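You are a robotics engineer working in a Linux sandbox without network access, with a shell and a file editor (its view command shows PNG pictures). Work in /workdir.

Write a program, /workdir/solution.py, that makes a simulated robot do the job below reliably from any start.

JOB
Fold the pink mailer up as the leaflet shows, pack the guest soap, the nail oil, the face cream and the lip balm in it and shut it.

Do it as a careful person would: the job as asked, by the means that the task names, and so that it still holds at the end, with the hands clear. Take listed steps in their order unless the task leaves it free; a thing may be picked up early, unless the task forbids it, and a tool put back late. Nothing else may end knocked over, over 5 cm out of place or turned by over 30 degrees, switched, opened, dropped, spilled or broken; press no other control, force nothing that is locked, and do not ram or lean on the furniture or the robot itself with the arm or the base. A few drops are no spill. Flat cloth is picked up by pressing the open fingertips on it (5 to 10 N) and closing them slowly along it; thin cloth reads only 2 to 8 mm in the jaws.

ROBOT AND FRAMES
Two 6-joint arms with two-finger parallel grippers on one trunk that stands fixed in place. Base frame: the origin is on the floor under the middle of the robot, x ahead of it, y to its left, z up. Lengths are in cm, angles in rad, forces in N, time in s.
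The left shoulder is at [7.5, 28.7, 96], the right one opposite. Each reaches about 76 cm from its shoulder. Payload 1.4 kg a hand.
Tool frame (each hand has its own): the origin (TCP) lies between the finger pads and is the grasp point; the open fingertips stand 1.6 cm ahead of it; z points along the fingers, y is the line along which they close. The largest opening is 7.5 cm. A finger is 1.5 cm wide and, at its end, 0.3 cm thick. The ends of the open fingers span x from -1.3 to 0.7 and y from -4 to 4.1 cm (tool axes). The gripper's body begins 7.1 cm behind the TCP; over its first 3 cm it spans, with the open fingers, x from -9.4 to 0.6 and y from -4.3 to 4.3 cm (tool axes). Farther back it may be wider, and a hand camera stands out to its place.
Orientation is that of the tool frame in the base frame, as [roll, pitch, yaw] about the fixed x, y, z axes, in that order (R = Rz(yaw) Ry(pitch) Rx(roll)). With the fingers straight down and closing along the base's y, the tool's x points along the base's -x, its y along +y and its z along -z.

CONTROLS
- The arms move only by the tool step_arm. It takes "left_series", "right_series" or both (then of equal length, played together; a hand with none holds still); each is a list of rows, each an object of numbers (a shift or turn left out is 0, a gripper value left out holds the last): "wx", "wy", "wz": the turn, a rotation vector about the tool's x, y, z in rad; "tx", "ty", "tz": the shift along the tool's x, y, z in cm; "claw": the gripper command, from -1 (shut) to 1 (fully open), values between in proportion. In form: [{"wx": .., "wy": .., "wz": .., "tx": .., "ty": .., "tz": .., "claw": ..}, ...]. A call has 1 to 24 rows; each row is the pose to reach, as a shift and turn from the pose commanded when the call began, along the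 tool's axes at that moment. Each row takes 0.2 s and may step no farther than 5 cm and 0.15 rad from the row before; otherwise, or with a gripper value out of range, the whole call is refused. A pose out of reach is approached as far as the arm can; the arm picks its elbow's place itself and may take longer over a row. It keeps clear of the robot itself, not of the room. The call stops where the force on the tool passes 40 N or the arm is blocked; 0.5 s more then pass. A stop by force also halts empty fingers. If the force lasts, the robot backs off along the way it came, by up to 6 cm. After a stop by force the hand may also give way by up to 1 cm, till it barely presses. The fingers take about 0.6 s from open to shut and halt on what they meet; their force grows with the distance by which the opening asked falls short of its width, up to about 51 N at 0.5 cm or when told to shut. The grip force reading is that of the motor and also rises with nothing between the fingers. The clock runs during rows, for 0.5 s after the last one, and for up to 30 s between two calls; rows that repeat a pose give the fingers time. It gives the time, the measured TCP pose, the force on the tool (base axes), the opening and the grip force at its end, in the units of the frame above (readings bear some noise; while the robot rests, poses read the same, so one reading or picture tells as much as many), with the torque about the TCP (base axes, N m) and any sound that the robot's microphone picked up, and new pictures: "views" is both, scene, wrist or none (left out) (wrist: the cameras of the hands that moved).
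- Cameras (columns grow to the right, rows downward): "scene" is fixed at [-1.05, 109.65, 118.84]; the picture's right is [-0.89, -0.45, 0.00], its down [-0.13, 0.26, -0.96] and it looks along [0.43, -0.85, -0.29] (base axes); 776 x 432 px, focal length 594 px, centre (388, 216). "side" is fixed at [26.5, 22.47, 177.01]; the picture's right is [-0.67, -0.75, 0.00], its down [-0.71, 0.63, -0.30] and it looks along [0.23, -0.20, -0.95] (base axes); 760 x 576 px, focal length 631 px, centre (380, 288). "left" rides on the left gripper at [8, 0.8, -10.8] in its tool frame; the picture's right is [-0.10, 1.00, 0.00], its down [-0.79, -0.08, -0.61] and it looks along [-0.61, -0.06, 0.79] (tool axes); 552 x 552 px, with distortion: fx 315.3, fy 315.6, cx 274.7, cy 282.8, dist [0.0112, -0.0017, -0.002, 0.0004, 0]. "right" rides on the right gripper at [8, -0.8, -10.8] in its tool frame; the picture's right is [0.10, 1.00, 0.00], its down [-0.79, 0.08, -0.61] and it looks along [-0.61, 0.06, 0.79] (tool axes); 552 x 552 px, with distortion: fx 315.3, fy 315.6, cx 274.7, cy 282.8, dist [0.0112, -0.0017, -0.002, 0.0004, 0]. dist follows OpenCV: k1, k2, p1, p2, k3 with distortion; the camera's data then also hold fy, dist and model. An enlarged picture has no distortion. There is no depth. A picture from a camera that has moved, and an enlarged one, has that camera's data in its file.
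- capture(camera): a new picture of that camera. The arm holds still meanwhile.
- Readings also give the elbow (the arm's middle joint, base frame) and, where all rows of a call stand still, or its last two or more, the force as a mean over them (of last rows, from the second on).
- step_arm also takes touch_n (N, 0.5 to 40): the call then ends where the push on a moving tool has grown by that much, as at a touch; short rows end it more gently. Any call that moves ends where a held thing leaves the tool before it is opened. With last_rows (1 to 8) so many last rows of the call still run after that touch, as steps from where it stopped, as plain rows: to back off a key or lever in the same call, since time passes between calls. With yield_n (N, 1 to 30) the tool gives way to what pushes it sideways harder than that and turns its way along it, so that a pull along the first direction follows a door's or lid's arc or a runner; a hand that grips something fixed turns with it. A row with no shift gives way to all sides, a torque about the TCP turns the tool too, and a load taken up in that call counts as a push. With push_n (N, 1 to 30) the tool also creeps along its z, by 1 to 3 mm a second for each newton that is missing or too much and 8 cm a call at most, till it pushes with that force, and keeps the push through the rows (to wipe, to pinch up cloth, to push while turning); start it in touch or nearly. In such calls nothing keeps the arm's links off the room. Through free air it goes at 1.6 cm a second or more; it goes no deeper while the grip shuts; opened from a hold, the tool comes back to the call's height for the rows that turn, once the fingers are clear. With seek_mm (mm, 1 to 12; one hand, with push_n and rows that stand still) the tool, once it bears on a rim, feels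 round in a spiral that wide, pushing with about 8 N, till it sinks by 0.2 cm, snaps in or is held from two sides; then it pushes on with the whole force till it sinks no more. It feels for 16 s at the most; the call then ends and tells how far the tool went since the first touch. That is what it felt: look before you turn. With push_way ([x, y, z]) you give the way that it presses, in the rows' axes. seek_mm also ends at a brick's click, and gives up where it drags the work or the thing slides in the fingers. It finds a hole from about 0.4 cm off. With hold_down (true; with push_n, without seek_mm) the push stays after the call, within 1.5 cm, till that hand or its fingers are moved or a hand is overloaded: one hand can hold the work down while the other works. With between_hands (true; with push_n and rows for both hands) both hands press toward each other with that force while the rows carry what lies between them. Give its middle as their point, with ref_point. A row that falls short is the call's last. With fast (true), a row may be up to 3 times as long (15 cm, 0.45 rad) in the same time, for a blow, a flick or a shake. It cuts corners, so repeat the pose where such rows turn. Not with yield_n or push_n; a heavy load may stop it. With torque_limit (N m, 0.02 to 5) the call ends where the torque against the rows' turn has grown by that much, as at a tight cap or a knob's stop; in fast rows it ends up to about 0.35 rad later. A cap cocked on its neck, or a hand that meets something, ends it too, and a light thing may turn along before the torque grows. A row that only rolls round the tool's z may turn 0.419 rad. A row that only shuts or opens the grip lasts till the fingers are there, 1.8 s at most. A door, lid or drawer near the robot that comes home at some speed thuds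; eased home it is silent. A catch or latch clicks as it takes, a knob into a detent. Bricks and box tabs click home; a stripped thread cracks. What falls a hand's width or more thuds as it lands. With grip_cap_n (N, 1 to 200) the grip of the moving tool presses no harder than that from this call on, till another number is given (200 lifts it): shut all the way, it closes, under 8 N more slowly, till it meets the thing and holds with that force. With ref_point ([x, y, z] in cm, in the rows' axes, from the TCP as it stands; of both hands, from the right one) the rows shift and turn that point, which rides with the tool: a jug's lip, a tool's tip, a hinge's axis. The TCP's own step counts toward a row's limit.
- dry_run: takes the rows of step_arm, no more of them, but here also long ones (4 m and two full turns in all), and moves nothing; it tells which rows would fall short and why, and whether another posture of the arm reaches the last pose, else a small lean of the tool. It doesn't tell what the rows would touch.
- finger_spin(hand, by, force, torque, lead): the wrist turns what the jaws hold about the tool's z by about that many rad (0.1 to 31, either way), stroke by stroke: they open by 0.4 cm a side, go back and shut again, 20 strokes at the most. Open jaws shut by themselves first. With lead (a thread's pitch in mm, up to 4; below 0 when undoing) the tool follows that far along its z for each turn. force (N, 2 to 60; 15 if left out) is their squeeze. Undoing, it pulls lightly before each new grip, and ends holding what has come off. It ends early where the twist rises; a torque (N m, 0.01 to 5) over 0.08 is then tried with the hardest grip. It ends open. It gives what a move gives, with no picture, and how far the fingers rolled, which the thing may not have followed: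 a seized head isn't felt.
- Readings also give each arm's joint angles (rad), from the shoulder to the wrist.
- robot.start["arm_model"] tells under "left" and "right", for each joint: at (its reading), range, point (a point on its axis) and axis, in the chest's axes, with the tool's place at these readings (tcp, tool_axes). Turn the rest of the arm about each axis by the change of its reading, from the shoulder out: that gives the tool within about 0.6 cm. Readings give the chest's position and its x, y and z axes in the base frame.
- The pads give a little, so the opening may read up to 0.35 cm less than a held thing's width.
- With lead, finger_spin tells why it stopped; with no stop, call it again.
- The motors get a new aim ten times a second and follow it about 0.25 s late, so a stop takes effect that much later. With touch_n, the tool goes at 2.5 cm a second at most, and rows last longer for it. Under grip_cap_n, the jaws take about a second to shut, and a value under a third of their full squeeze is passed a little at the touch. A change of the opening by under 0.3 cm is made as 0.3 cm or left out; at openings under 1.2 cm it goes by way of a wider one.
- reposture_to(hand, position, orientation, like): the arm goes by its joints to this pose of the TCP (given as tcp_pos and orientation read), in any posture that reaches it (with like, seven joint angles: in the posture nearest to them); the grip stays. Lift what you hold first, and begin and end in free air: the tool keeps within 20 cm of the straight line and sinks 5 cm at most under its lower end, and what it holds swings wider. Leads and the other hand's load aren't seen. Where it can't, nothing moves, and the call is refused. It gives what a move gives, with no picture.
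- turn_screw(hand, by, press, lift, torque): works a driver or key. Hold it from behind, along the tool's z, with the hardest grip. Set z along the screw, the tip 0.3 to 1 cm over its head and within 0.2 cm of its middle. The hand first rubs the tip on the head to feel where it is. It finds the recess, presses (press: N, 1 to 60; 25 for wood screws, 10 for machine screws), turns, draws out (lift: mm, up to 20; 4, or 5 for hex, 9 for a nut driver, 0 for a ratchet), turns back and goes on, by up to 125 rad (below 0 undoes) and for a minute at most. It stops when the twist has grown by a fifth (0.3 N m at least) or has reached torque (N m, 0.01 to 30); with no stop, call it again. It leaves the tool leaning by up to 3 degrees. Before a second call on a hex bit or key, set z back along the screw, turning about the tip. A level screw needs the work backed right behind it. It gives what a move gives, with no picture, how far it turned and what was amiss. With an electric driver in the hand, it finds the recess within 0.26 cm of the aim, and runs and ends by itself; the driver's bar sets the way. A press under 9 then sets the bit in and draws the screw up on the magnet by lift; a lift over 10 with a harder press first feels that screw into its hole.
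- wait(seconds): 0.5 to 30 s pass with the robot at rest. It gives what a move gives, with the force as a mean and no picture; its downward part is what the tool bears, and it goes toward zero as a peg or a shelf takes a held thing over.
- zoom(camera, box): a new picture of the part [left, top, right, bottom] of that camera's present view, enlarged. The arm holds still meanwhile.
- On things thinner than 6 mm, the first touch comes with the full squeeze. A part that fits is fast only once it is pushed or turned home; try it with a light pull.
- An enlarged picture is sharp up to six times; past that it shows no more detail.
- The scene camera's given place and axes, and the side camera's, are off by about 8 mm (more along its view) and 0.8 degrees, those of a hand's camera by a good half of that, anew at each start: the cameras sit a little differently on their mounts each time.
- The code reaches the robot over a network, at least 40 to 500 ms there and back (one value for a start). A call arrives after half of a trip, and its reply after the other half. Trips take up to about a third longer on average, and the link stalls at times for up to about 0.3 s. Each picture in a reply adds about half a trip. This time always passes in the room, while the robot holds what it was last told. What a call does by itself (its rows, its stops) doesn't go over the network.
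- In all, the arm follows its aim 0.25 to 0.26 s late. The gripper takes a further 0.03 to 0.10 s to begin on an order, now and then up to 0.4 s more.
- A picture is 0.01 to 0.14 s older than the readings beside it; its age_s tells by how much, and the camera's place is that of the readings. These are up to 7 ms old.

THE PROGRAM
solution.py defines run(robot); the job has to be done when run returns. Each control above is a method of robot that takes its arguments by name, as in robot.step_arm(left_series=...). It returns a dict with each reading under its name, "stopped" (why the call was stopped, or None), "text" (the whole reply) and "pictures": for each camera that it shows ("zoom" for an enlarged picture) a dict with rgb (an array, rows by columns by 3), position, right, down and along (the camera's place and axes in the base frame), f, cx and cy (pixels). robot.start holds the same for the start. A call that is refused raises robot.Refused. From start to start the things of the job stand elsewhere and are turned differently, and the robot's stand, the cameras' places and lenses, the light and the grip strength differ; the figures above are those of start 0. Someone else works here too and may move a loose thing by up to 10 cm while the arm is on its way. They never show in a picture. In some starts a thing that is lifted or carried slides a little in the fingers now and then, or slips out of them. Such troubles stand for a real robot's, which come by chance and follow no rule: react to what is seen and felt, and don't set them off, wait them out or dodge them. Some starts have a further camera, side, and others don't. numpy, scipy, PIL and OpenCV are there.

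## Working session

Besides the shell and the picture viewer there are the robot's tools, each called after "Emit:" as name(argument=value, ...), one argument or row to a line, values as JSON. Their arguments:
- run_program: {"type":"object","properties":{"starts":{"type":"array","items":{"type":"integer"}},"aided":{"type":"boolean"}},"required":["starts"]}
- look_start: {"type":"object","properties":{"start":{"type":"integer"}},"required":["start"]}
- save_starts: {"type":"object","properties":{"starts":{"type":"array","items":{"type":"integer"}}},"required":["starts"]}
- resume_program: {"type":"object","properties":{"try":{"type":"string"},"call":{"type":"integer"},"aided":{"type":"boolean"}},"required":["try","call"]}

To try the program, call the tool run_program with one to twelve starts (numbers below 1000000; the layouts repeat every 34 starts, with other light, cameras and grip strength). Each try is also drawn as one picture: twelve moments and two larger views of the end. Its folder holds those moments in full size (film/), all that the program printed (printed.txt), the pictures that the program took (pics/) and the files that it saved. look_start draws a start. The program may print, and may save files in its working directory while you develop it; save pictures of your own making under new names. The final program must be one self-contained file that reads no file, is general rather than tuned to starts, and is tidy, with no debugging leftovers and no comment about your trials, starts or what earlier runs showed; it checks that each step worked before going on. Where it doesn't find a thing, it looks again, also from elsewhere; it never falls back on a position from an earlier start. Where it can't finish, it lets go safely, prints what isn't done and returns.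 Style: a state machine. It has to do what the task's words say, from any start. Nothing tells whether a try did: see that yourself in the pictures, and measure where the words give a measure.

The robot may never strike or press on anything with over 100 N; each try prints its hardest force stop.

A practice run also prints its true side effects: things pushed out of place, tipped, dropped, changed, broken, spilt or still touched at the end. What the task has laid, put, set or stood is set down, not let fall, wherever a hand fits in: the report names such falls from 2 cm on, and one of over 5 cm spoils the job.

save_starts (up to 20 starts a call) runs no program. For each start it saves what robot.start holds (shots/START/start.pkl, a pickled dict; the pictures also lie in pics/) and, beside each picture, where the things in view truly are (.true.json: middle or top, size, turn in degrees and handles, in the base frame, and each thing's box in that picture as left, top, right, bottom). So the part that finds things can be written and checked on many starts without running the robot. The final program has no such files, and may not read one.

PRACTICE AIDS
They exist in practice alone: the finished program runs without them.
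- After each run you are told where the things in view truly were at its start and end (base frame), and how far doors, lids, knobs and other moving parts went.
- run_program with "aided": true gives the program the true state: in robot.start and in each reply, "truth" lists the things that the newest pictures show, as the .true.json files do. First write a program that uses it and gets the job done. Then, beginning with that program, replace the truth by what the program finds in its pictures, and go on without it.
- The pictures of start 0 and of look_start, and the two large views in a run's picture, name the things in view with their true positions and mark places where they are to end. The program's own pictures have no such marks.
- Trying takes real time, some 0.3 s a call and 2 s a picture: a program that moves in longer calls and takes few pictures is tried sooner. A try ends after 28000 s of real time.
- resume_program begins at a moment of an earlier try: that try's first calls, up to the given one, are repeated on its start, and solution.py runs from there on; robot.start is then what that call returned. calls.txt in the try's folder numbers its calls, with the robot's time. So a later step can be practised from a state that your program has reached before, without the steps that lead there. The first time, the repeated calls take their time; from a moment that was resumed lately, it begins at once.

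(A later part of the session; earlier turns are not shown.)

Emit:
run_program(
  starts=[694083,284692,826518,399547,886020,769334,937635,824416,726532,590635],
)

```text
start 694083: the program ran to its end; ended at 1728 s after 600 calls; force stops 0; side effects: none; picture: runs/083_start694083/film.png
truly, at the start (base frame, cm): pink mailer middle [45.3, 10.2, 74.1], turned -49.0 degrees; guest soap middle [54.6, -28.1, 75.6], turned -134.0 degrees; pink mailer inside top [45.6, 10.4, 74.3], turned -49.0 degrees; nail oil middle [41.6, -27.2, 75.8], turned -134.0 degrees; face cream middle [48.5, -34.4, 75.9], turned -134.0 degrees; lip balm middle [47.6, -21.0, 75.4], turned -134.0 degrees; pink mailer left front ear middle [31.4, 13.2, 74.1], turned to -0.0 degrees (shut 90.0, open 0.0); pink mailer front wall middle [38.9, 4.5, 74.1], turned to 0.0 degrees (shut 90.0, open 0.0); gift goods board middle [48.1, -27.7, 74.3], turned -134.0 degrees; pink mailer left outer wall middle [37.2, 19.4, 74.1], turned to -0.0 degrees (shut 90.0, open 0.0); pink mailer right front ear middle [46.6, -4.0, 74.1], turned to -0.0 degrees (shut 90.0, open 0.0); pink mailer left wall top middle [35.1, 21.8, 74.1], turned to 0.0 degrees (shut 90.0, open 0.0); pink mailer left inner wall middle [33.0, 24.2, 74.1], turned to 0.0 degrees (shut 90.0, open 0.0); pink mailer right outer wall middle [53.4, 1.0, 74.1], turned to -0.0 degrees (shut 90.0, open 0.0); pink mailer left back ear middle [44.0, 24.4, 74.1], turned to 0.0 degrees (shut 90.0, open 0.0); pink mailer back wall middle [51.7, 15.8, 74.1], turned to -0.0 degrees (shut 90.0, open 0.0)
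truly, at the end (base frame, cm): pink mailer middle [39.2, 3.4, 74.1], turned -66.0 degrees; guest soap middle [40.9, 4.0, 75.3], turned -66.0 degrees; pink mailer inside top [39.6, 3.6, 74.3], turned -66.0 degrees; nail oil middle [37.8, 2.7, 75.5], turned -65.0 degrees; face cream middle [42.3, -1.2, 75.6], turned 35.0 degrees; lip balm middle [38.2, 8.7, 75.1], turned -91.0 degrees; gift goods board middle [48.1, -27.7, 74.3], turned -134.0 degrees; pink mailer right wall top middle [42.9, -4.8, 79.9], turned to 93.7 degrees (shut 90.0, open 0.0); pink mailer right front ear middle [40.0, -6.1, 77.0], turned to 89.5 degrees (shut 90.0, open 0.0); pink mailer right outer wall middle [43.1, -5.1, 77.1], turned to 89.5 degrees (shut 90.0, open 0.0); pink mailer right lid wing middle [42.6, -4.1, 77.6], turned to 88.9 degrees (shut 90.0, open 0.0); pink mailer left wall top middle [35.5, 11.6, 79.9], turned to 92.8 degrees (shut 90.0, open 0.0); pink mailer right inner wall middle [42.8, -4.4, 77.1], turned to 85.6 degrees (shut 90.0, open 0.0)
truly, parts that move: pink mailer left front ear turns from 90 (shut) to 0 (open) degrees: -0 at the start, -0 to 143.1 on the way, 89.5 at the end; pink mailer front wall turns from 90 (shut) to 0 (open) degrees: 0 at the start, 0 to 128.8 on the way, 89.1 at the end; pink mailer left outer wall turns from 90 (shut) to 0 (open) degrees: -0 at the start, -0.1 to 90.5 on the way, 89.5 at the end; pink mailer right front ear turns from 90 (shut) to 0 (open) degrees: -0 at the start, -0 to 148.1 on the way, 89.5 at the end; pink mailer left wall top turns from 90 (shut) to 0 (open) degrees: 0 at the start, 0 to 98 on the way, 92.8 at the end; pink mailer left inner wall turns from 90 (shut) to 0 (open) degrees: 0 at the start, 0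 to 121.2 on the way, 86.5 at the end; pink mailer right outer wall turns from 90 (shut) to 0 (open) degrees: -0 at the start, -0 to 90.4 on the way, 89.5 at the end; pink mailer left back ear turns from 90 (shut) to 0 (open) degrees: 0 at the start, -1.6 to 137.5 on the way, 89.5 at the end
The mailer is folded, packed and shut.

start 284692: the program ran to its end; ended at 1764 s after 573 calls; force stops 0; side effects: none; picture: runs/083_start284692/film.png
truly, at the start (base frame, cm): pink mailer middle [44.2, 32.2, 74.1], turned -66.0 degrees; guest soap middle [45.5, -12.7, 75.6], turned 3.0 degrees; pink mailer inside top [44.5, 32.3, 74.3], turned -66.0 degrees; nail oil middle [54.4, -22.3, 75.8], turned 3.0 degrees; face cream middle [54.2, -12.3, 75.9], turned 3.0 degrees; lip balm middle [45.7, -22.7, 75.4], turned 3.0 degrees; pink mailer right front ear middle [41.1, 18.3, 74.1], turned to -0.0 degrees (shut 90.0, open 0.0); pink mailer front wall middle [36.4, 28.7, 74.1], turned to 0.0 degrees (shut 90.0, open 0.0); pink mailer right outer wall middle [49.1, 20.9, 74.1], turned to -0.0 degrees (shut 90.0, open 0.0); pink mailer right wall top middle [50.4, 18.0, 74.1], turned to 0.0 degrees (shut 90.0, open 0.0); pink mailer right inner wall middle [51.7, 15.1, 74.1], turned to 0.0 degrees (shut 90.0, open 0.0); pink mailer left front ear middle [31.8, 39.3, 74.1], turned to -0.0 degrees (shut 90.0, open 0.0); pink mailer right back ear middle [56.5, 25.0, 74.1], turned to 0.0 degrees (shut 90.0, open 0.0); pink mailer back wall middle [52.0, 35.6, 74.1], turned to -0.0 degrees (shut 90.0, open 0.0); pink mailer left outer wall middle [39.2, 43.4, 74.1], turned to -0.0 degrees (shut 90.0, open 0.0); pink mailer left wall top middle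 [37.9, 46.3, 74.1], turned to 0.0 degrees (shut 90.0, open 0.0)
truly, at the end (base frame, cm): pink mailer middle [41.6, 7.1, 74.1], turned -50.0 degrees; guest soap middle [43.1, 8.1, 75.3], turned 131.0 degrees; nail oil middle [40.1, 5.6, 75.5], turned -50.0 degrees; face cream middle [46.0, 3.7, 75.6], turned 60.0 degrees; lip balm middle [38.9, 11.8, 75.1], turned 138.0 degrees; gift goods board middle [49.9, -17.5, 74.3], turned 3.0 degrees; pink mailer left wall top middle [35.8, 14.0, 79.9], turned to 93.7 degrees (shut 90.0, open 0.0); pink mailer left back ear middle [38.1, 16.0, 76.9], turned to 89.5 degrees (shut 90.0, open 0.0); pink mailer left outer wall middle [35.5, 14.2, 77.1], turned to 89.5 degrees (shut 90.0, open 0.0)
truly, parts that move: pink mailer right front ear turns from 90 (shut) to 0 (open) degrees: -0 at the start, -0.4 to 144.5 on the way, 89.5 at the end; pink mailer front wall turns from 90 (shut) to 0 (open) degrees: 0 at the start, -1.9 to 134.5 on the way, 89.4 at the end; pink mailer right outer wall turns from 90 (shut) to 0 (open) degrees: -0 at the start, -15.6 to 90.5 on the way, 89.5 at the end; pink mailer right wall top turns from 90 (shut) to 0 (open) degrees: 0 at the start, -6.1 to 93.2 on the way, 93 at the end; pink mailer right inner wall turns from 90 (shut) to 0 (open) degrees: 0 at the start, -5 to 121.3 on the way, 86.3 at the end; pink mailer left front ear turns from 90 (shut) to 0 (open) degrees: -0 at the start, -0.3 to 148.5 on the way, 89.5 at the end; pink mailer right back ear turns from 90 (shut) to 0 (open) degrees: 0 at the start, -1.1 to 142.9 on the way, 89.5 at the end; pink mailer back wall turns from 90 (shut) to 0 (open) degrees: -0 at the start, -0 to 91.3 on the way, 91 at the end
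The mailer is folded, packed and shut.

start 826518: the program ran to its end; ended at 1827 s after 631 calls; force stops 1, the hardest at 42 N; side effects: none; picture: runs/083_start826518/film.png
truly, at the start (base frame, cm): pink mailer middle [42.7, 6.5, 74.1], turned -107.0 degrees; guest soap middle [44.8, -35.4, 75.6], turned -140.0 degrees; pink mailer inside top [43.0, 6.4, 74.3], turned -107.0 degrees; nail oil middle [31.9, -33.1, 75.8], turned -140.0 degrees; face cream middle [38.1, -41.0, 75.9], turned -140.0 degrees; lip balm middle [38.6, -27.5, 75.4], turned -140.0 degrees; pink mailer right front ear middle [31.2, -1.9, 74.1], turned to -0.0 degrees (shut 90.0, open 0.0); pink mailer right outer wall middle [39.0, -5.2, 74.1], turned to -0.0 degrees (shut 90.0, open 0.0); pink mailer front wall middle [34.5, 9.1, 74.1], turned to 0.0 degrees (shut 90.0, open 0.0); pink mailer right wall top middle [38.0, -8.2, 74.1], turned to 0.0 degrees (shut 90.0, open 0.0); pink mailer right inner wall middle [37.1, -11.3, 74.1], turned to 0.0 degrees (shut 90.0, open 0.0); pink mailer right back ear middle [47.2, -6.9, 74.1], turned to 0.0 degrees (shut 90.0, open 0.0); pink mailer left front ear middle [38.1, 20.0, 74.1], turned to -0.0 degrees (shut 90.0, open 0.0); pink mailer back wall middle [50.8, 4.0, 74.1], turned to -0.0 degrees (shut 90.0, open 0.0); pink mailer left outer wall middle [46.3, 18.2, 74.1], turned to -0.0 degrees (shut 90.0, open 0.0); pink mailer right lid wing middle [55.8, -8.4, 74.1], turned to 0.0 degrees (shut 90.0, open 0.0)
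truly, at the end (base frame, cm): pink mailer middle [39.5, 5.2, 74.1], turned -61.0 degrees; guest soap middle [39.2, 5.2, 75.3], turned -46.0 degrees; pink mailer inside top [39.9, 5.3, 74.3], turned -61.0 degrees; nail oil middle [42.4, 6.6, 75.5], turned -57.0 degrees; face cream middle [37.7, 10.1, 75.6], turned 3.0 degrees; lip balm middle [42.5, 0.2, 75.1], turned 13.0 degrees; gift goods board middle [38.4, -34.2, 74.3], turned -140.0 degrees; pink mailer left wall top middle [35.1, 13.0, 79.9], turned to 93.9 degrees (shut 90.0, open 0.0); pink mailer right wall top middle [43.9, -2.7, 80.0], turned to 82.7 degrees (shut 90.0, open 0.0); pink mailer right front ear middle [41.1, -4.3, 76.9], turned to 89.5 degrees (shut 90.0, open 0.0)
truly, parts that move: pink mailer right front ear turns from 90 (shut) to 0 (open) degrees: -0 at the start, -0.1 to 146.3 on the way, 89.5 at the end; pink mailer right outer wall turns from 90 (shut) to 0 (open) degrees: -0 at the start, -0.2 to 90.5 on the way, 89.6 at the end; pink mailer front wall turns from 90 (shut) to 0 (open) degrees: 0 at the start, 0 to 133.8 on the way, 89.3 at the end; pink mailer right wall top turns from 90 (shut) to 0 (open) degrees: 0 at the start, -0.1 to 97.6 on the way, 82.7 at the end; pink mailer right inner wall turns from 90 (shut) to 0 (open) degrees: 0 at the start, -0.1 to 122.6 on the way, 96.5 at the end; pink mailer right back ear turns from 90 (shut) to 0 (open) degrees: 0 at the start, -2.8 to 138.1 on the way, 89.5 at the end; pink mailer left front ear turns from 90 (shut) to 0 (open) degrees: -0 at the start, -0.2 to 140.2 on the way, 89.5 at the end; pink mailer back wall turns from 90 (shut) to 0 (open) degrees: -0 at the start, -0.2 to 91.3 on the way, 91 at the end
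The mailer is folded, packed and shut.

start 399547: the program ran to its end; ended at 2483 s after 781 calls; force stops 0; side effects: none; picture: runs/083_start399547/film.png
truly, at the start (base frame, cm): pink mailer middle [52.0, 31.4, 74.1], turned 26.0 degrees; guest soap middle [47.8, -22.3, 75.6], turned 173.0 degrees; pink mailer inside top [51.8, 31.8, 74.3], turned 26.0 degrees; nail oil middle [40.6, -11.3, 75.8], turned 173.0 degrees; face cream middle [39.1, -21.2, 75.9], turned 173.0 degrees; lip balm middle [49.3, -12.4, 75.4], turned 173.0 degrees; pink mailer left inner wall middle [35.2, 23.3, 74.1], turned to 0.0 degrees (shut 90.0, open 0.0); pink mailer left wall top middle [38.0, 24.6, 74.1], turned to 0.0 degrees (shut 90.0, open 0.0); pink mailer left front ear middle [45.3, 18.8, 74.1], turned to -0.0 degrees (shut 90.0, open 0.0); pink mailer left outer wall middle [40.9, 26.1, 74.1], turned to -0.0 degrees (shut 90.0, open 0.0); pink mailer left back ear middle [38.0, 34.0, 74.1], turned to 0.0 degrees (shut 90.0, open 0.0); pink mailer front wall middle [55.7, 23.7, 74.1], turned to 0.0 degrees (shut 90.0, open 0.0); pink mailer left lid wing middle [35.2, 42.2, 74.1], turned to 0.0 degrees (shut 90.0, open 0.0); pink mailer back wall middle [48.2, 39.1, 74.1], turned to -0.0 degrees (shut 90.0, open 0.0); pink mailer lid middle [44.6, 46.7, 74.1], turned to -0.0 degrees (shut 90.0, open 0.0); pink mailer right front ear middle [66.0, 28.8, 74.1], turned to -0.0 degrees (shut 90.0, open 0.0)
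truly, at the end (base frame, cm): pink mailer middle [43.4, 5.6, 74.1], turned -29.0 degrees; guest soap middle [44.0, 7.2, 75.3], turned -33.0 degrees; nail oil middle [42.2, 3.4, 75.5], turned -28.0 degrees; face cream middle [48.4, 2.9, 75.6], turned -132.0 degrees; lip balm middle [39.5, 9.6, 75.1], turned -135.0 degrees; gift goods board middle [44.2, -16.8, 74.3], turned 173.0 degrees
truly, parts that move: pink mailer left inner wall turns from 90 (shut) to 0 (open) degrees: 0 at the start, 0 to 111.2 on the way, 84.9 at the end; pink mailer left wall top turns from 90 (shut) to 0 (open) degrees: 0 at the start, -0.3 to 98.9 on the way, 94.3 at the end; pink mailer left front ear turns from 90 (shut) to 0 (open) degrees: -0 at the start, -2.4 to 142.6 on the way, 89.5 at the end; pink mailer left outer wall turns from 90 (shut) to 0 (open) degrees: -0 at the start, -0.3 to 90.4 on the way, 89.5 at the end; pink mailer left back ear turns from 90 (shut) to 0 (open) degrees: 0 at the start, -2.7 to 139.5 on the way, 89.5 at the end; pink mailer front wall turns from 90 (shut) to 0 (open) degrees: 0 at the start, -1.7 to 135.7 on the way, 89.3 at the end; pink mailer left lid wing turns from 90 (shut) to 0 (open) degrees: 0 at the start, 0 to 150.3 on the way, 89 at the end; pink mailer back wall turns from 90 (shut) to 0 (open) degrees: -0 at the start, -0 to 91.3 on the way, 91 at the end
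The mailer is folded, packed and shut.

start 886020: the program ran to its end; ended at 2231 s after 698 calls; force stops 0; side effects: none; picture: runs/083_start886020/film.png
truly, at the start (base frame, cm): pink mailer middle [45.2, 18.6, 74.2], turned -46.0 degrees; guest soap middle [31.6, -21.1, 75.6], turned 80.0 degrees; pink mailer inside top [45.5, 18.9, 74.3], turned -46.0 degrees; nail oil middle [42.9, -14.5, 75.8], turned 80.0 degrees; face cream middle [33.1, -12.6, 75.9], turned 80.0 degrees; lip balm middle [41.4, -23.1, 75.4], turned 80.0 degrees; pink mailer front wall middle [39.1, 12.7, 74.2], turned to 0.0 degrees (shut 90.0, open 0.0); pink mailer left front ear middle [31.2, 21.0, 74.2], turned to 0.0 degrees (shut 90.0, open 0.0); gift goods board middle [37.2, -17.8, 74.3], turned 80.0 degrees; pink mailer right front ear middle [47.1, 4.5, 74.2], turned to -0.0 degrees (shut 90.0, open 0.0); pink mailer left outer wall middle [36.7, 27.4, 74.2], turned to 0.0 degrees (shut 90.0, open 0.0); pink mailer left wall top middle [34.4, 29.7, 74.2], turned to 0.0 degrees (shut 90.0, open 0.0); pink mailer right outer wall middle [53.7, 9.8, 74.2], turned to -0.0 degrees (shut 90.0, open 0.0); pink mailer left inner wall middle [32.2, 32.0, 74.2], turned to 0.0 degrees (shut 90.0, open 0.0); pink mailer right wall top middle [56.0, 7.5, 74.2], turned to 0.0 degrees (shut 90.0, open 0.0); pink mailer back wall middle [51.4, 24.6, 74.2], turned to 0.3 degrees (shut 90.0, open 0.0)
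truly, at the end (base frame, cm): pink mailer middle [35.5, 6.3, 74.1], turned -58.0 degrees; guest soap middle [34.7, 5.5, 75.3], turned 123.0 degrees; nail oil middle [37.7, 7.4, 75.5], turned 124.0 degrees; face cream middle [39.4, 2.8, 75.6], turned 55.0 degrees; lip balm middle [33.6, 11.7, 75.1], turned -149.0 degrees; gift goods board middle [37.2, -17.8, 74.3], turned 80.0 degrees; pink mailer left wall top middle [30.7, 14.0, 79.9], turned to 93.0 degrees (shut 90.0, open 0.0); pink mailer left back ear middle [33.4, 15.6, 76.9], turned to 89.5 degrees (shut 90.0, open 0.0); pink mailer left outer wall middle [30.6, 14.2, 77.1], turned to 89.5 degrees (shut 90.0, open 0.0); pink mailer right wall top middle [40.3, -1.3, 79.9], turned to 93.5 degrees (shut 90.0, open 0.0); pink mailer right front ear middle [37.6, -3.0, 76.9], turned to 89.5 degrees (shut 90.0, open 0.0); pink mailer left lid wing middle [31.2, 13.3, 77.6], turned to 88.9 degrees (shut 90.0, open 0.0); pink mailer left inner wall middle [30.9, 13.6, 77.1], turned to 86.3 degrees (shut 90.0, open 0.0)
truly, parts that move: pink mailer front wall turns from 90 (shut) to 0 (open) degrees: 0 at the start, -0.1 to 134.8 on the way, 89.4 at the end; pink mailer left front ear turns from 90 (shut) to 0 (open) degrees: 0 at the start, -0.6 to 150.7 on the way, 89.5 at the end; pink mailer right front ear turns from 90 (shut) to 0 (open) degrees: -0 at the start, -0.8 to 143.1 on the way, 89.5 at the end; pink mailer left outer wall turns from 90 (shut) to 0 (open) degrees: 0 at the start, -34.2 to 90.4 on the way, 89.5 at the end; pink mailer left wall top turns from 90 (shut) to 0 (open) degrees: 0 at the start, -17.2 to 99.2 on the way, 93 at the end; pink mailer right outer wall turns from 90 (shut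) to 0 (open) degrees: -0 at the start, -1.5 to 90.4 on the way, 89.5 at the end; pink mailer left inner wall turns from 90 (shut) to 0 (open) degrees: 0 at the start, -2.5 to 109.7 on the way, 86.3 at the end; pink mailer right wall top turns from 90 (shut) to 0 (open) degrees: 0 at the start, -0.3 to 95.1 on the way, 93.5 at the end
The mailer is folded, packed and shut.

start 769334: the program ran to its end; ended at 1662 s after 533 calls; force stops 0; side effects: none; picture: runs/083_start769334/film.png
truly, at the start (base frame, cm): pink mailer middle [38.5, 13.6, 74.1], turned -104.0 degrees; guest soap middle [33.3, -39.4, 75.6], turned 157.0 degrees; pink mailer inside top [38.9, 13.5, 74.3], turned -104.0 degrees; nail oil middle [29.4, -27.0, 75.8], turned 157.0 degrees; face cream middle [25.3, -36.1, 75.9], turned 157.0 degrees; lip balm middle [37.4, -30.3, 75.4], turned 157.0 degrees; pink mailer right front ear middle [27.7, 4.4, 74.1], turned to -0.0 degrees (shut 90.0, open 0.0); pink mailer right wall top middle [34.9, -1.4, 74.1], turned to 0.0 degrees (shut 90.0, open 0.0); pink mailer right outer wall middle [35.7, 1.7, 74.1], turned to -0.0 degrees (shut 90.0, open 0.0); gift goods board middle [31.3, -33.2, 74.3], turned 157.0 degrees; pink mailer right inner wall middle [34.1, -4.5, 74.1], turned to 0.0 degrees (shut 90.0, open 0.0); pink mailer front wall middle [30.3, 15.6, 74.1], turned to 0.0 degrees (shut 90.0, open 0.0); pink mailer right back ear middle [44.0, 0.5, 74.1], turned to 0.0 degrees (shut 90.0, open 0.0); pink mailer back wall middle [46.9, 11.6, 74.1], turned to -0.0 degrees (shut 90.0, open 0.0); pink mailer right lid wing middle [52.7, -0.4, 74.1], turned to 0.0 degrees (shut 90.0, open 0.0); pink mailer left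 front ear middle [33.1, 26.8, 74.1], turned to -0.0 degrees (shut 90.0, open 0.0)
truly, at the end (base frame, cm): pink mailer middle [34.0, 2.9, 74.1], turned -79.0 degrees; guest soap middle [35.7, 3.2, 75.3], turned 102.0 degrees; pink mailer inside top [34.4, 3.0, 74.3], turned -79.0 degrees; nail oil middle [31.9, 2.4, 75.5], turned 102.0 degrees; face cream middle [35.7, -1.9, 75.6], turned -172.0 degrees; lip balm middle [33.9, 8.5, 75.1], turned -127.0 degrees; gift goods board middle [31.3, -33.2, 74.3], turned 157.0 degrees; pink mailer right wall top middle [35.8, -5.9, 79.9], turned to 92.8 degrees (shut 90.0, open 0.0); pink mailer right front ear middle [32.7, -6.6, 77.0], turned to 89.5 degrees (shut 90.0, open 0.0); pink mailer right outer wall middle [35.9, -6.3, 77.1], turned to 89.5 degrees (shut 90.0, open 0.0); pink mailer right lid wing middle [35.7, -5.1, 77.6], turned to 90.3 degrees (shut 90.0, open 0.0); pink mailer right inner wall middle [35.7, -5.6, 77.1], turned to 86.5 degrees (shut 90.0, open 0.0); pink mailer right back ear middle [38.8, -5.3, 76.9], turned to 89.5 degrees (shut 90.0, open 0.0); pink mailer left wall top middle [32.2, 11.8, 79.9], turned to 92.9 degrees (shut 90.0, open 0.0)
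truly, parts that move: pink mailer right front ear turns from 90 (shut) to 0 (open) degrees: -0 at the start, -7.4 to 145.3 on the way, 89.5 at the end; pink mailer right wall top turns from 90 (shut) to 0 (open) degrees: 0 at the start, -0.3 to 99.3 on the way, 92.8 at the end; pink mailer right outer wall turns from 90 (shut) to 0 (open) degrees: -0 at the start, -0 to 90.4 on the way, 89.5 at the end; pink mailer right inner wall turns from 90 (shut) to 0 (open) degrees: 0 at the start, 0 to 110 on the way, 86.5 at the end; pink mailer front wall turns from 90 (shut) to 0 (open) degrees: 0 at the start, -0.4 to 138.3 on the way, 89.2 at the end; pink mailer right back ear turns from 90 (shut) to 0 (open) degrees: 0 at the start, -3 to 141.9 on the way, 89.5 at the end; pink mailer back wall turns from 90 (shut) to 0 (open) degrees: -0 at the start, -0 to 91.3 on the way, 91.3 at the end; pink mailer right lid wing turns from 90 (shut) to 0 (open) degrees: 0 at the start, 0 to 152.2 on the way, 90.3 at the end
The mailer is folded, packed and shut.

start 937635: the program ran to its end; ended at 2342 s after 731 calls; force stops 0; side effects: none; picture: runs/083_start937635/film.png
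truly, at the start (base frame, cm): pink mailer middle [36.2, 28.8, 74.1], turned -60.0 degrees; guest soap middle [44.3, -20.1, 75.6], turned 117.0 degrees; pink mailer inside top [36.6, 29.0, 74.3], turned -60.0 degrees; nail oil middle [49.3, -8.1, 75.8], turned 117.0 degrees; face cream middle [40.3, -12.4, 75.9], turned 117.0 degrees; lip balm middle [53.3, -15.8, 75.4], turned 117.0 degrees; pink mailer right front ear middle [34.7, 14.7, 74.1], turned to -0.0 degrees (shut 90.0, open 0.0); pink mailer front wall middle [28.9, 24.6, 74.1], turned to 0.0 degrees (shut 90.0, open 0.0); pink mailer right outer wall middle [42.4, 18.2, 74.1], turned to -0.0 degrees (shut 90.0, open 0.0); pink mailer right wall top middle [44.0, 15.4, 74.1], turned to 0.0 degrees (shut 90.0, open 0.0); pink mailer right inner wall middle [45.6, 12.6, 74.1], turned to 0.0 degrees (shut 90.0, open 0.0); pink mailer right back ear middle [49.3, 23.1, 74.1], turned to 0.0 degrees (shut 90.0, open 0.0); pink mailer left front ear middle [23.2, 34.6, 74.1], turned to -0.0 degrees (shut 90.0, open 0.0); pink mailer back wall middle [43.7, 33.1, 74.1], turned to -0.0 degrees (shut 90.0, open 0.0); pink mailer left outer wall middle [30.1, 39.4, 74.1], turned to -0.0 degrees (shut 90.0, open 0.0); pink mailer left wall top middle [28.5, 42.2, 74.1], turned to 0.0 degrees (shut 90.0, open 0.0)
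truly, at the end (base frame, cm): pink mailer middle [36.8, 8.9, 74.1], turned -48.0 degrees; guest soap middle [38.2, 9.8, 75.3], turned 137.0 degrees; nail oil middle [35.6, 7.5, 75.5], turned 131.0 degrees; face cream middle [34.3, 13.5, 75.6], turned -174.0 degrees; lip balm middle [41.5, 5.4, 75.1], turned -144.0 degrees; gift goods board middle [46.8, -14.1, 74.3], turned 117.0 degrees; pink mailer left wall top middle [30.8, 15.6, 79.9], turned to 93.6 degrees (shut 90.0, open 0.0); pink mailer left back ear middle [33.2, 17.7, 76.9], turned to 89.5 degrees (shut 90.0, open 0.0); pink mailer left outer wall middle [30.6, 15.9, 77.1], turned to 89.5 degrees (shut 90.0, open 0.0); pink mailer left lid wing middle [31.4, 15.1, 77.6], turned to 89.3 degrees (shut 90.0, open 0.0); pink mailer left inner wall middle [31.1, 15.3, 77.1], turned to 85.7 degrees (shut 90.0, open 0.0)
truly, parts that move: pink mailer right front ear turns from 90 (shut) to 0 (open) degrees: -0 at the start, -2.1 to 141.6 on the way, 89.5 at the end; pink mailer front wall turns from 90 (shut) to 0 (open) degrees: 0 at the start, -3.6 to 135.9 on the way, 89.3 at the end; pink mailer right outer wall turns from 90 (shut) to 0 (open) degrees: -0 at the start, -0 to 90.4 on the way, 89.5 at the end; pink mailer right wall top turns from 90 (shut) to 0 (open) degrees: 0 at the start, -0.2 to 99.5 on the way, 92.7 at the end; pink mailer right inner wall turns from 90 (shut) to 0 (open) degrees: 0 at the start, -0.1 to 110.2 on the way, 86.6 at the end; pink mailer right back ear turns from 90 (shut) to 0 (open) degrees: 0 at the start, -3.4 to 142.6 on the way, 89.5 at the end; pink mailer left front ear turns from 90 (shut) to 0 (open) degrees: -0 at the start, -1.8 to 150.3 on the way, 89.5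 at the end; pink mailer back wall turns from 90 (shut) to 0 (open) degrees: -0 at the start, -0 to 91.3 on the way, 91.1 at the end
The mailer is folded, packed and shut.

start 824416: the program ran to its end; ended at 198 s after 67 calls; force stops 0; side effects: none; picture: runs/083_start824416/film.png
truly, at the start (base frame, cm): pink mailer middle [33.6, 25.7, 74.1], turned -81.0 degrees; guest soap middle [31.3, -7.9, 75.6], turned 0.0 degrees; pink mailer inside top [34.0, 25.8, 74.3], turned -81.0 degrees; nail oil middle [39.7, -17.9, 75.8], turned 0.0 degrees; face cream middle [40.0, -7.9, 75.9], turned 0.0 degrees; lip balm middle [31.0, -17.9, 75.4], turned 0.0 degrees; pink mailer back wall middle [42.1, 27.1, 74.1], turned to -0.0 degrees (shut 90.0, open 0.0); pink mailer right back ear middle [43.7, 15.7, 74.1], turned to 0.0 degrees (shut 90.0, open 0.0); pink mailer right outer wall middle [35.5, 13.6, 74.1], turned to -0.0 degrees (shut 90.0, open 0.0); pink mailer front wall middle [25.2, 24.4, 74.1], turned to 0.0 degrees (shut 90.0, open 0.0); pink mailer left back ear middle [40.1, 38.4, 74.1], turned to 0.0 degrees (shut 90.0, open 0.0); pink mailer lid middle [50.3, 28.4, 74.1], turned to -0.0 degrees (shut 90.0, open 0.0); pink mailer left outer wall middle [31.7, 37.8, 74.1], turned to -0.0 degrees (shut 90.0, open 0.0); pink mailer right wall top middle [36.1, 10.4, 74.1], turned to 0.0 degrees (shut 90.0, open 0.0); pink mailer right front ear middle [27.1, 13.0, 74.1], turned to -0.0 degrees (shut 90.0, open 0.0); pink mailer right lid wing middle [52.1, 18.2, 74.1], turned to 0.0 degrees (shut 90.0, open 0.0)
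truly, at the end (base frame, cm): pink mailer middle [31.7, 26.8, 74.2], turned -115.0 degrees; guest soap middle [31.3, -7.9, 75.6], turned 0.0 degrees; pink mailer inside top [32.1, 26.6, 74.3], turned -115.0 degrees; nail oil middle [39.7, -17.9, 75.8], turned 0.0 degrees; face cream middle [40.0, -7.9, 75.9], turned 0.0 degrees; lip balm middle [31.0, -17.9, 75.4], turned 0.0 degrees; pink mailer left front ear middle [28.9, 40.8, 74.2], turned to 0.0 degrees (shut 90.0, open 0.0); pink mailer left outer wall middle [36.9, 37.9, 74.2], turned to 0.0 degrees (shut 90.0, open 0.0); pink mailer left wall top middle [38.2, 40.9, 74.2], turned to 0.0 degrees (shut 90.0, open 0.0); pink mailer front wall middle [24.0, 30.4, 74.2], turned to 0.0 degrees (shut 90.0, open 0.0); pink mailer left inner wall middle [39.6, 43.8, 74.2], turned to 0.0 degrees (shut 90.0, open 0.0); gift goods board middle [35.5, -12.9, 74.3], turned 0.0 degrees; pink mailer left back ear middle [44.2, 33.7, 74.2], turned to 0.1 degrees (shut 90.0, open 0.0); pink mailer right front ear middle [19.3, 19.9, 74.2], turned to 0.0 degrees (shut 90.0, open 0.0); pink mailer back wall middle [39.5, 23.2, 74.2], turned to -0.0 degrees (shut 90.0, open 0.0); pink mailer right outer wall middle [26.6, 15.7, 74.2], turned to 0.0 degrees (shut 90.0, open 0.0)
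truly, parts that move: pink mailer back wall turns from 90 (shut) to 0 (open) degrees: -0 at the start, -0 to -0 on the way, -0 at the end; pink mailer right back ear turns from 90 (shut) to 0 (open) degrees: 0 at the start, 0 to 0.1 on the way, 0.1 at the end; pink mailer right outer wall turns from 90 (shut) to 0 (open) degrees: -0 at the start, -0 to -0 on the way, 0 at the end; pink mailer front wall turns from 90 (shut) to 0 (open) degrees: 0 at the start, 0 to 0 on the way, 0 at the end; pink mailer left back ear turns from 90 (shut) to 0 (open) degrees: 0 at the start, 0 to 0.1 on the way, 0.1 at the end; pink mailer lid turns from 90 (shut) to 0 (open) degrees: -0 at the start, -0 to -0 on the way, 0 at the end; pink mailer left outer wall turns from 90 (shut) to 0 (open) degrees: -0 at the start, -0 to -0 on the way, 0 at the end; pink mailer right wall top turns from 90 (shut) to 0 (open) degrees: 0 at the start, 0 to 0 on the way, 0 at the end
Stopped at break_creases (the right arm finds no free way): the mailer is not folded up; the guest soap is not packed; the nail oil is not packed; the face cream is not packed; the lip balm is not packed; the mailer is not shut.

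start 726532: the program ran to its end; ended at 1885 s after 426 calls; force stops 0; side effects: gift goods was pushed out of place; picture: runs/083_start726532/film.png
truly, at the start (base frame, cm): pink mailer middle [43.1, 31.2, 74.1], turned -92.0 degrees; guest soap middle [56.4, -8.6, 75.6], turned -173.0 degrees; pink mailer inside top [43.5, 31.1, 74.3], turned -92.0 degrees; nail oil middle [46.8, 0.2, 75.8], turned -173.0 degrees; face cream middle [47.8, -9.7, 75.9], turned -173.0 degrees; lip balm middle [55.4, 1.3, 75.4], turned -173.0 degrees; pink mailer right front ear middle [34.3, 20.0, 74.1], turned to -0.0 degrees (shut 90.0, open 0.0); pink mailer right outer wall middle [42.7, 18.9, 74.1], turned to -0.0 degrees (shut 90.0, open 0.0); pink mailer front wall middle [34.6, 31.5, 74.1], turned to 0.0 degrees (shut 90.0, open 0.0); pink mailer right wall top middle [42.5, 15.7, 74.1], turned to 0.0 degrees (shut 90.0, open 0.0); pink mailer right inner wall middle [42.4, 12.5, 74.1], turned to 0.0 degrees (shut 90.0, open 0.0); pink mailer right back ear middle [51.1, 19.3, 74.1], turned to 0.0 degrees (shut 90.0, open 0.0); pink mailer back wall middle [51.7, 30.8, 74.1], turned to -0.0 degrees (shut 90.0, open 0.0); pink mailer left front ear middle [35.2, 43.0, 74.1], turned to -0.0 degrees (shut 90.0, open 0.0); pink mailer left outer wall middle [43.6, 43.4, 74.1], turned to -0.0 degrees (shut 90.0, open 0.0); pink mailer right lid wing middle [59.8, 20.2, 74.1], turned to 0.0 degrees (shut 90.0, open 0.0)
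truly, at the end (base frame, cm): pink mailer middle [36.2, 20.3, 74.1], turned -100.0 degrees; guest soap middle [54.5, -18.6, 75.6], turned 177.0 degrees; pink mailer inside top [36.6, 20.2, 74.3], turned -100.0 degrees; nail oil middle [46.6, -8.5, 75.8], turned 176.0 degrees; face cream middle [45.8, -18.2, 75.9], turned 176.0 degrees; lip balm middle [55.1, -8.4, 75.4], turned 177.0 degrees; pink mailer left lid wing middle [44.0, 29.4, 85.5], turned to 0.1 degrees (shut 90.0, open 0.0); pink mailer left wall top middle [37.8, 29.2, 80.0], turned to 80.9 degrees (shut 90.0, open 0.0); pink mailer tuck flap middle [42.5, 19.1, 93.5], turned to 0.0 degrees (shut 90.0, open 0.0); pink mailer left front ear middle [34.7, 29.7, 76.9], turned to 89.5 degrees (shut 90.0, open 0.0); pink mailer left outer wall middle [37.9, 29.5, 77.1], turned to 89.6 degrees (shut 90.0, open 0.0); pink mailer left inner wall middle [37.7, 28.8, 77.2], turned to 98.3 degrees (shut 90.0, open 0.0); pink mailer left back ear middle [41.0, 28.6, 77.0], turned to 89.5 degrees (shut 90.0, open 0.0); pink mailer lid middle [42.2, 19.2, 85.4], turned to -0.3 degrees (shut 90.0, open 0.0); pink mailer front wall middle [30.7, 21.3, 77.0], turned to 90.7 degrees (shut 90.0, open 0.0); pink mailer back wall middle [41.8, 19.3, 77.1], turned to 88.0 degrees (shut 90.0, open 0.0)
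truly, parts that move: pink mailer right front ear turns from 90 (shut) to 0 (open) degrees: -0 at the start, -2.8 to 145.8 on the way, 87.2 at the end; pink mailer right outer wall turns from 90 (shut) to 0 (open) degrees: -0 at the start, -0 to 90.6 on the way, 51.3 at the end; pink mailer front wall turns from 90 (shut) to 0 (open) degrees: 0 at the start, -1.8 to 136.7 on the way, 90.7 at the end; pink mailer right wall top turns from 90 (shut) to 0 (open) degrees: 0 at the start, 0 to 64.3 on the way, 36.2 at the end; pink mailer right inner wall turns from 90 (shut) to 0 (open) degrees: 0 at the start, -0.1 to 123.8 on the way, 70.6 at the end; pink mailer right back ear turns from 90 (shut) to 0 (open) degrees: 0 at the start, 0 to 145.8 on the way, 86.6 at the end; pink mailer back wall turns from 90 (shut) to 0 (open) degrees: -0 at the start, -0 to 88 on the way, 88 at the end; pink mailer left front ear turns from 90 (shut) to 0 (open) degrees: -0 at the start, -2.8 to 145 on the way, 89.5 at the end
Stopped at roll_sides (it does not come right): the mailer is not folded up; the guest soap is not packed; the nail oil is not packed; the face cream is not packed; the lip balm is not packed; the mailer is not shut.

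start 590635: the program ran to its end; ended at 1769 s after 575 calls; force stops 0; side effects: none; picture: runs/083_start590635/film.png
truly, at the start (base frame, cm): pink mailer middle [43.8, 25.7, 74.1], turned -85.0 degrees; guest soap middle [57.0, -16.2, 75.6], turned -143.0 degrees; pink mailer inside top [44.2, 25.8, 74.3], turned -85.0 degrees; nail oil middle [44.3, -13.2, 75.8], turned -143.0 degrees; face cream middle [50.1, -21.4, 75.9], turned -143.0 degrees; lip balm middle [51.3, -8.0, 75.4], turned -143.0 degrees; pink mailer right front ear middle [36.3, 13.6, 74.1], turned to -0.0 degrees (shut 90.0, open 0.0); pink mailer front wall middle [35.3, 25.0, 74.1], turned to 0.0 degrees (shut 90.0, open 0.0); pink mailer right outer wall middle [44.8, 13.5, 74.1], turned to -0.0 degrees (shut 90.0, open 0.0); pink mailer right wall top middle [45.0, 10.3, 74.1], turned to 0.0 degrees (shut 90.0, open 0.0); pink mailer right inner wall middle [45.3, 7.1, 74.1], turned to 0.0 degrees (shut 90.0, open 0.0); pink mailer left front ear middle [34.4, 36.5, 74.1], turned to -0.0 degrees (shut 90.0, open 0.0); pink mailer right back ear middle [53.1, 15.0, 74.1], turned to 0.0 degrees (shut 90.0, open 0.0); pink mailer back wall middle [52.3, 26.4, 74.1], turned to -0.0 degrees (shut 90.0, open 0.0); pink mailer left outer wall middle [42.8, 37.9, 74.1], turned to -0.0 degrees (shut 90.0, open 0.0); pink mailer left wall top middle [42.5, 41.2, 74.1], turned to 0.0 degrees (shut 90.0, open 0.0)
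truly, at the end (base frame, cm): pink mailer middle [41.1, 11.4, 74.1], turned -52.0 degrees; guest soap middle [42.4, 12.5, 75.3], turned -51.0 degrees; nail oil middle [39.6, 10.1, 75.5], turned -53.0 degrees; face cream middle [45.0, 7.9, 75.6], turned 61.0 degrees; lip balm middle [38.6, 16.4, 75.1], turned 14.0 degrees; pink mailer left wall top middle [35.6, 18.6, 79.9], turned to 93.5 degrees (shut 90.0, open 0.0); pink mailer left back ear middle [38.0, 20.5, 76.9], turned to 89.5 degrees (shut 90.0, open 0.0); pink mailer left outer wall middle [35.4, 18.8, 77.1], turned to 89.5 degrees (shut 90.0, open 0.0); pink mailer left lid wing middle [36.1, 18.0, 77.6], turned to 88.9 degrees (shut 90.0, open 0.0); pink mailer left inner wall middle [35.8, 18.3, 77.1], turned to 85.8 degrees (shut 90.0, open 0.0); pink mailer left front ear middle [33.1, 16.6, 76.9], turned to 89.5 degrees (shut 90.0, open 0.0); gift goods board middle [50.7, -14.7, 74.3], turned -143.0 degrees
truly, parts that move: pink mailer right front ear turns from 90 (shut) to 0 (open) degrees: -0 at the start, -0.5 to 144.3 on the way, 89.5 at the end; pink mailer front wall turns from 90 (shut) to 0 (open) degrees: 0 at the start, -0.4 to 134.5 on the way, 89.2 at the end; pink mailer right outer wall turns from 90 (shut) to 0 (open) degrees: -0 at the start, -0 to 90.4 on the way, 89.5 at the end; pink mailer right wall top turns from 90 (shut) to 0 (open) degrees: 0 at the start, -0.3 to 95.4 on the way, 92.8 at the end; pink mailer right inner wall turns from 90 (shut) to 0 (open) degrees: 0 at the start, 0 to 110.9 on the way, 86.5 at the end; pink mailer left front ear turns from 90 (shut) to 0 (open) degrees: -0 at the start, -0.5 to 145.8 on the way, 89.5 at the end; pink mailer right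 back ear turns from 90 (shut) to 0 (open) degrees: 0 at the start, -2.9 to 140.3 on the way, 89.5 at the end; pink mailer back wall turns from 90 (shut) to 0 (open) degrees: -0 at the start, -0 to 91.3 on the way, 91.1 at the end
The mailer is folded, packed and shut.
```

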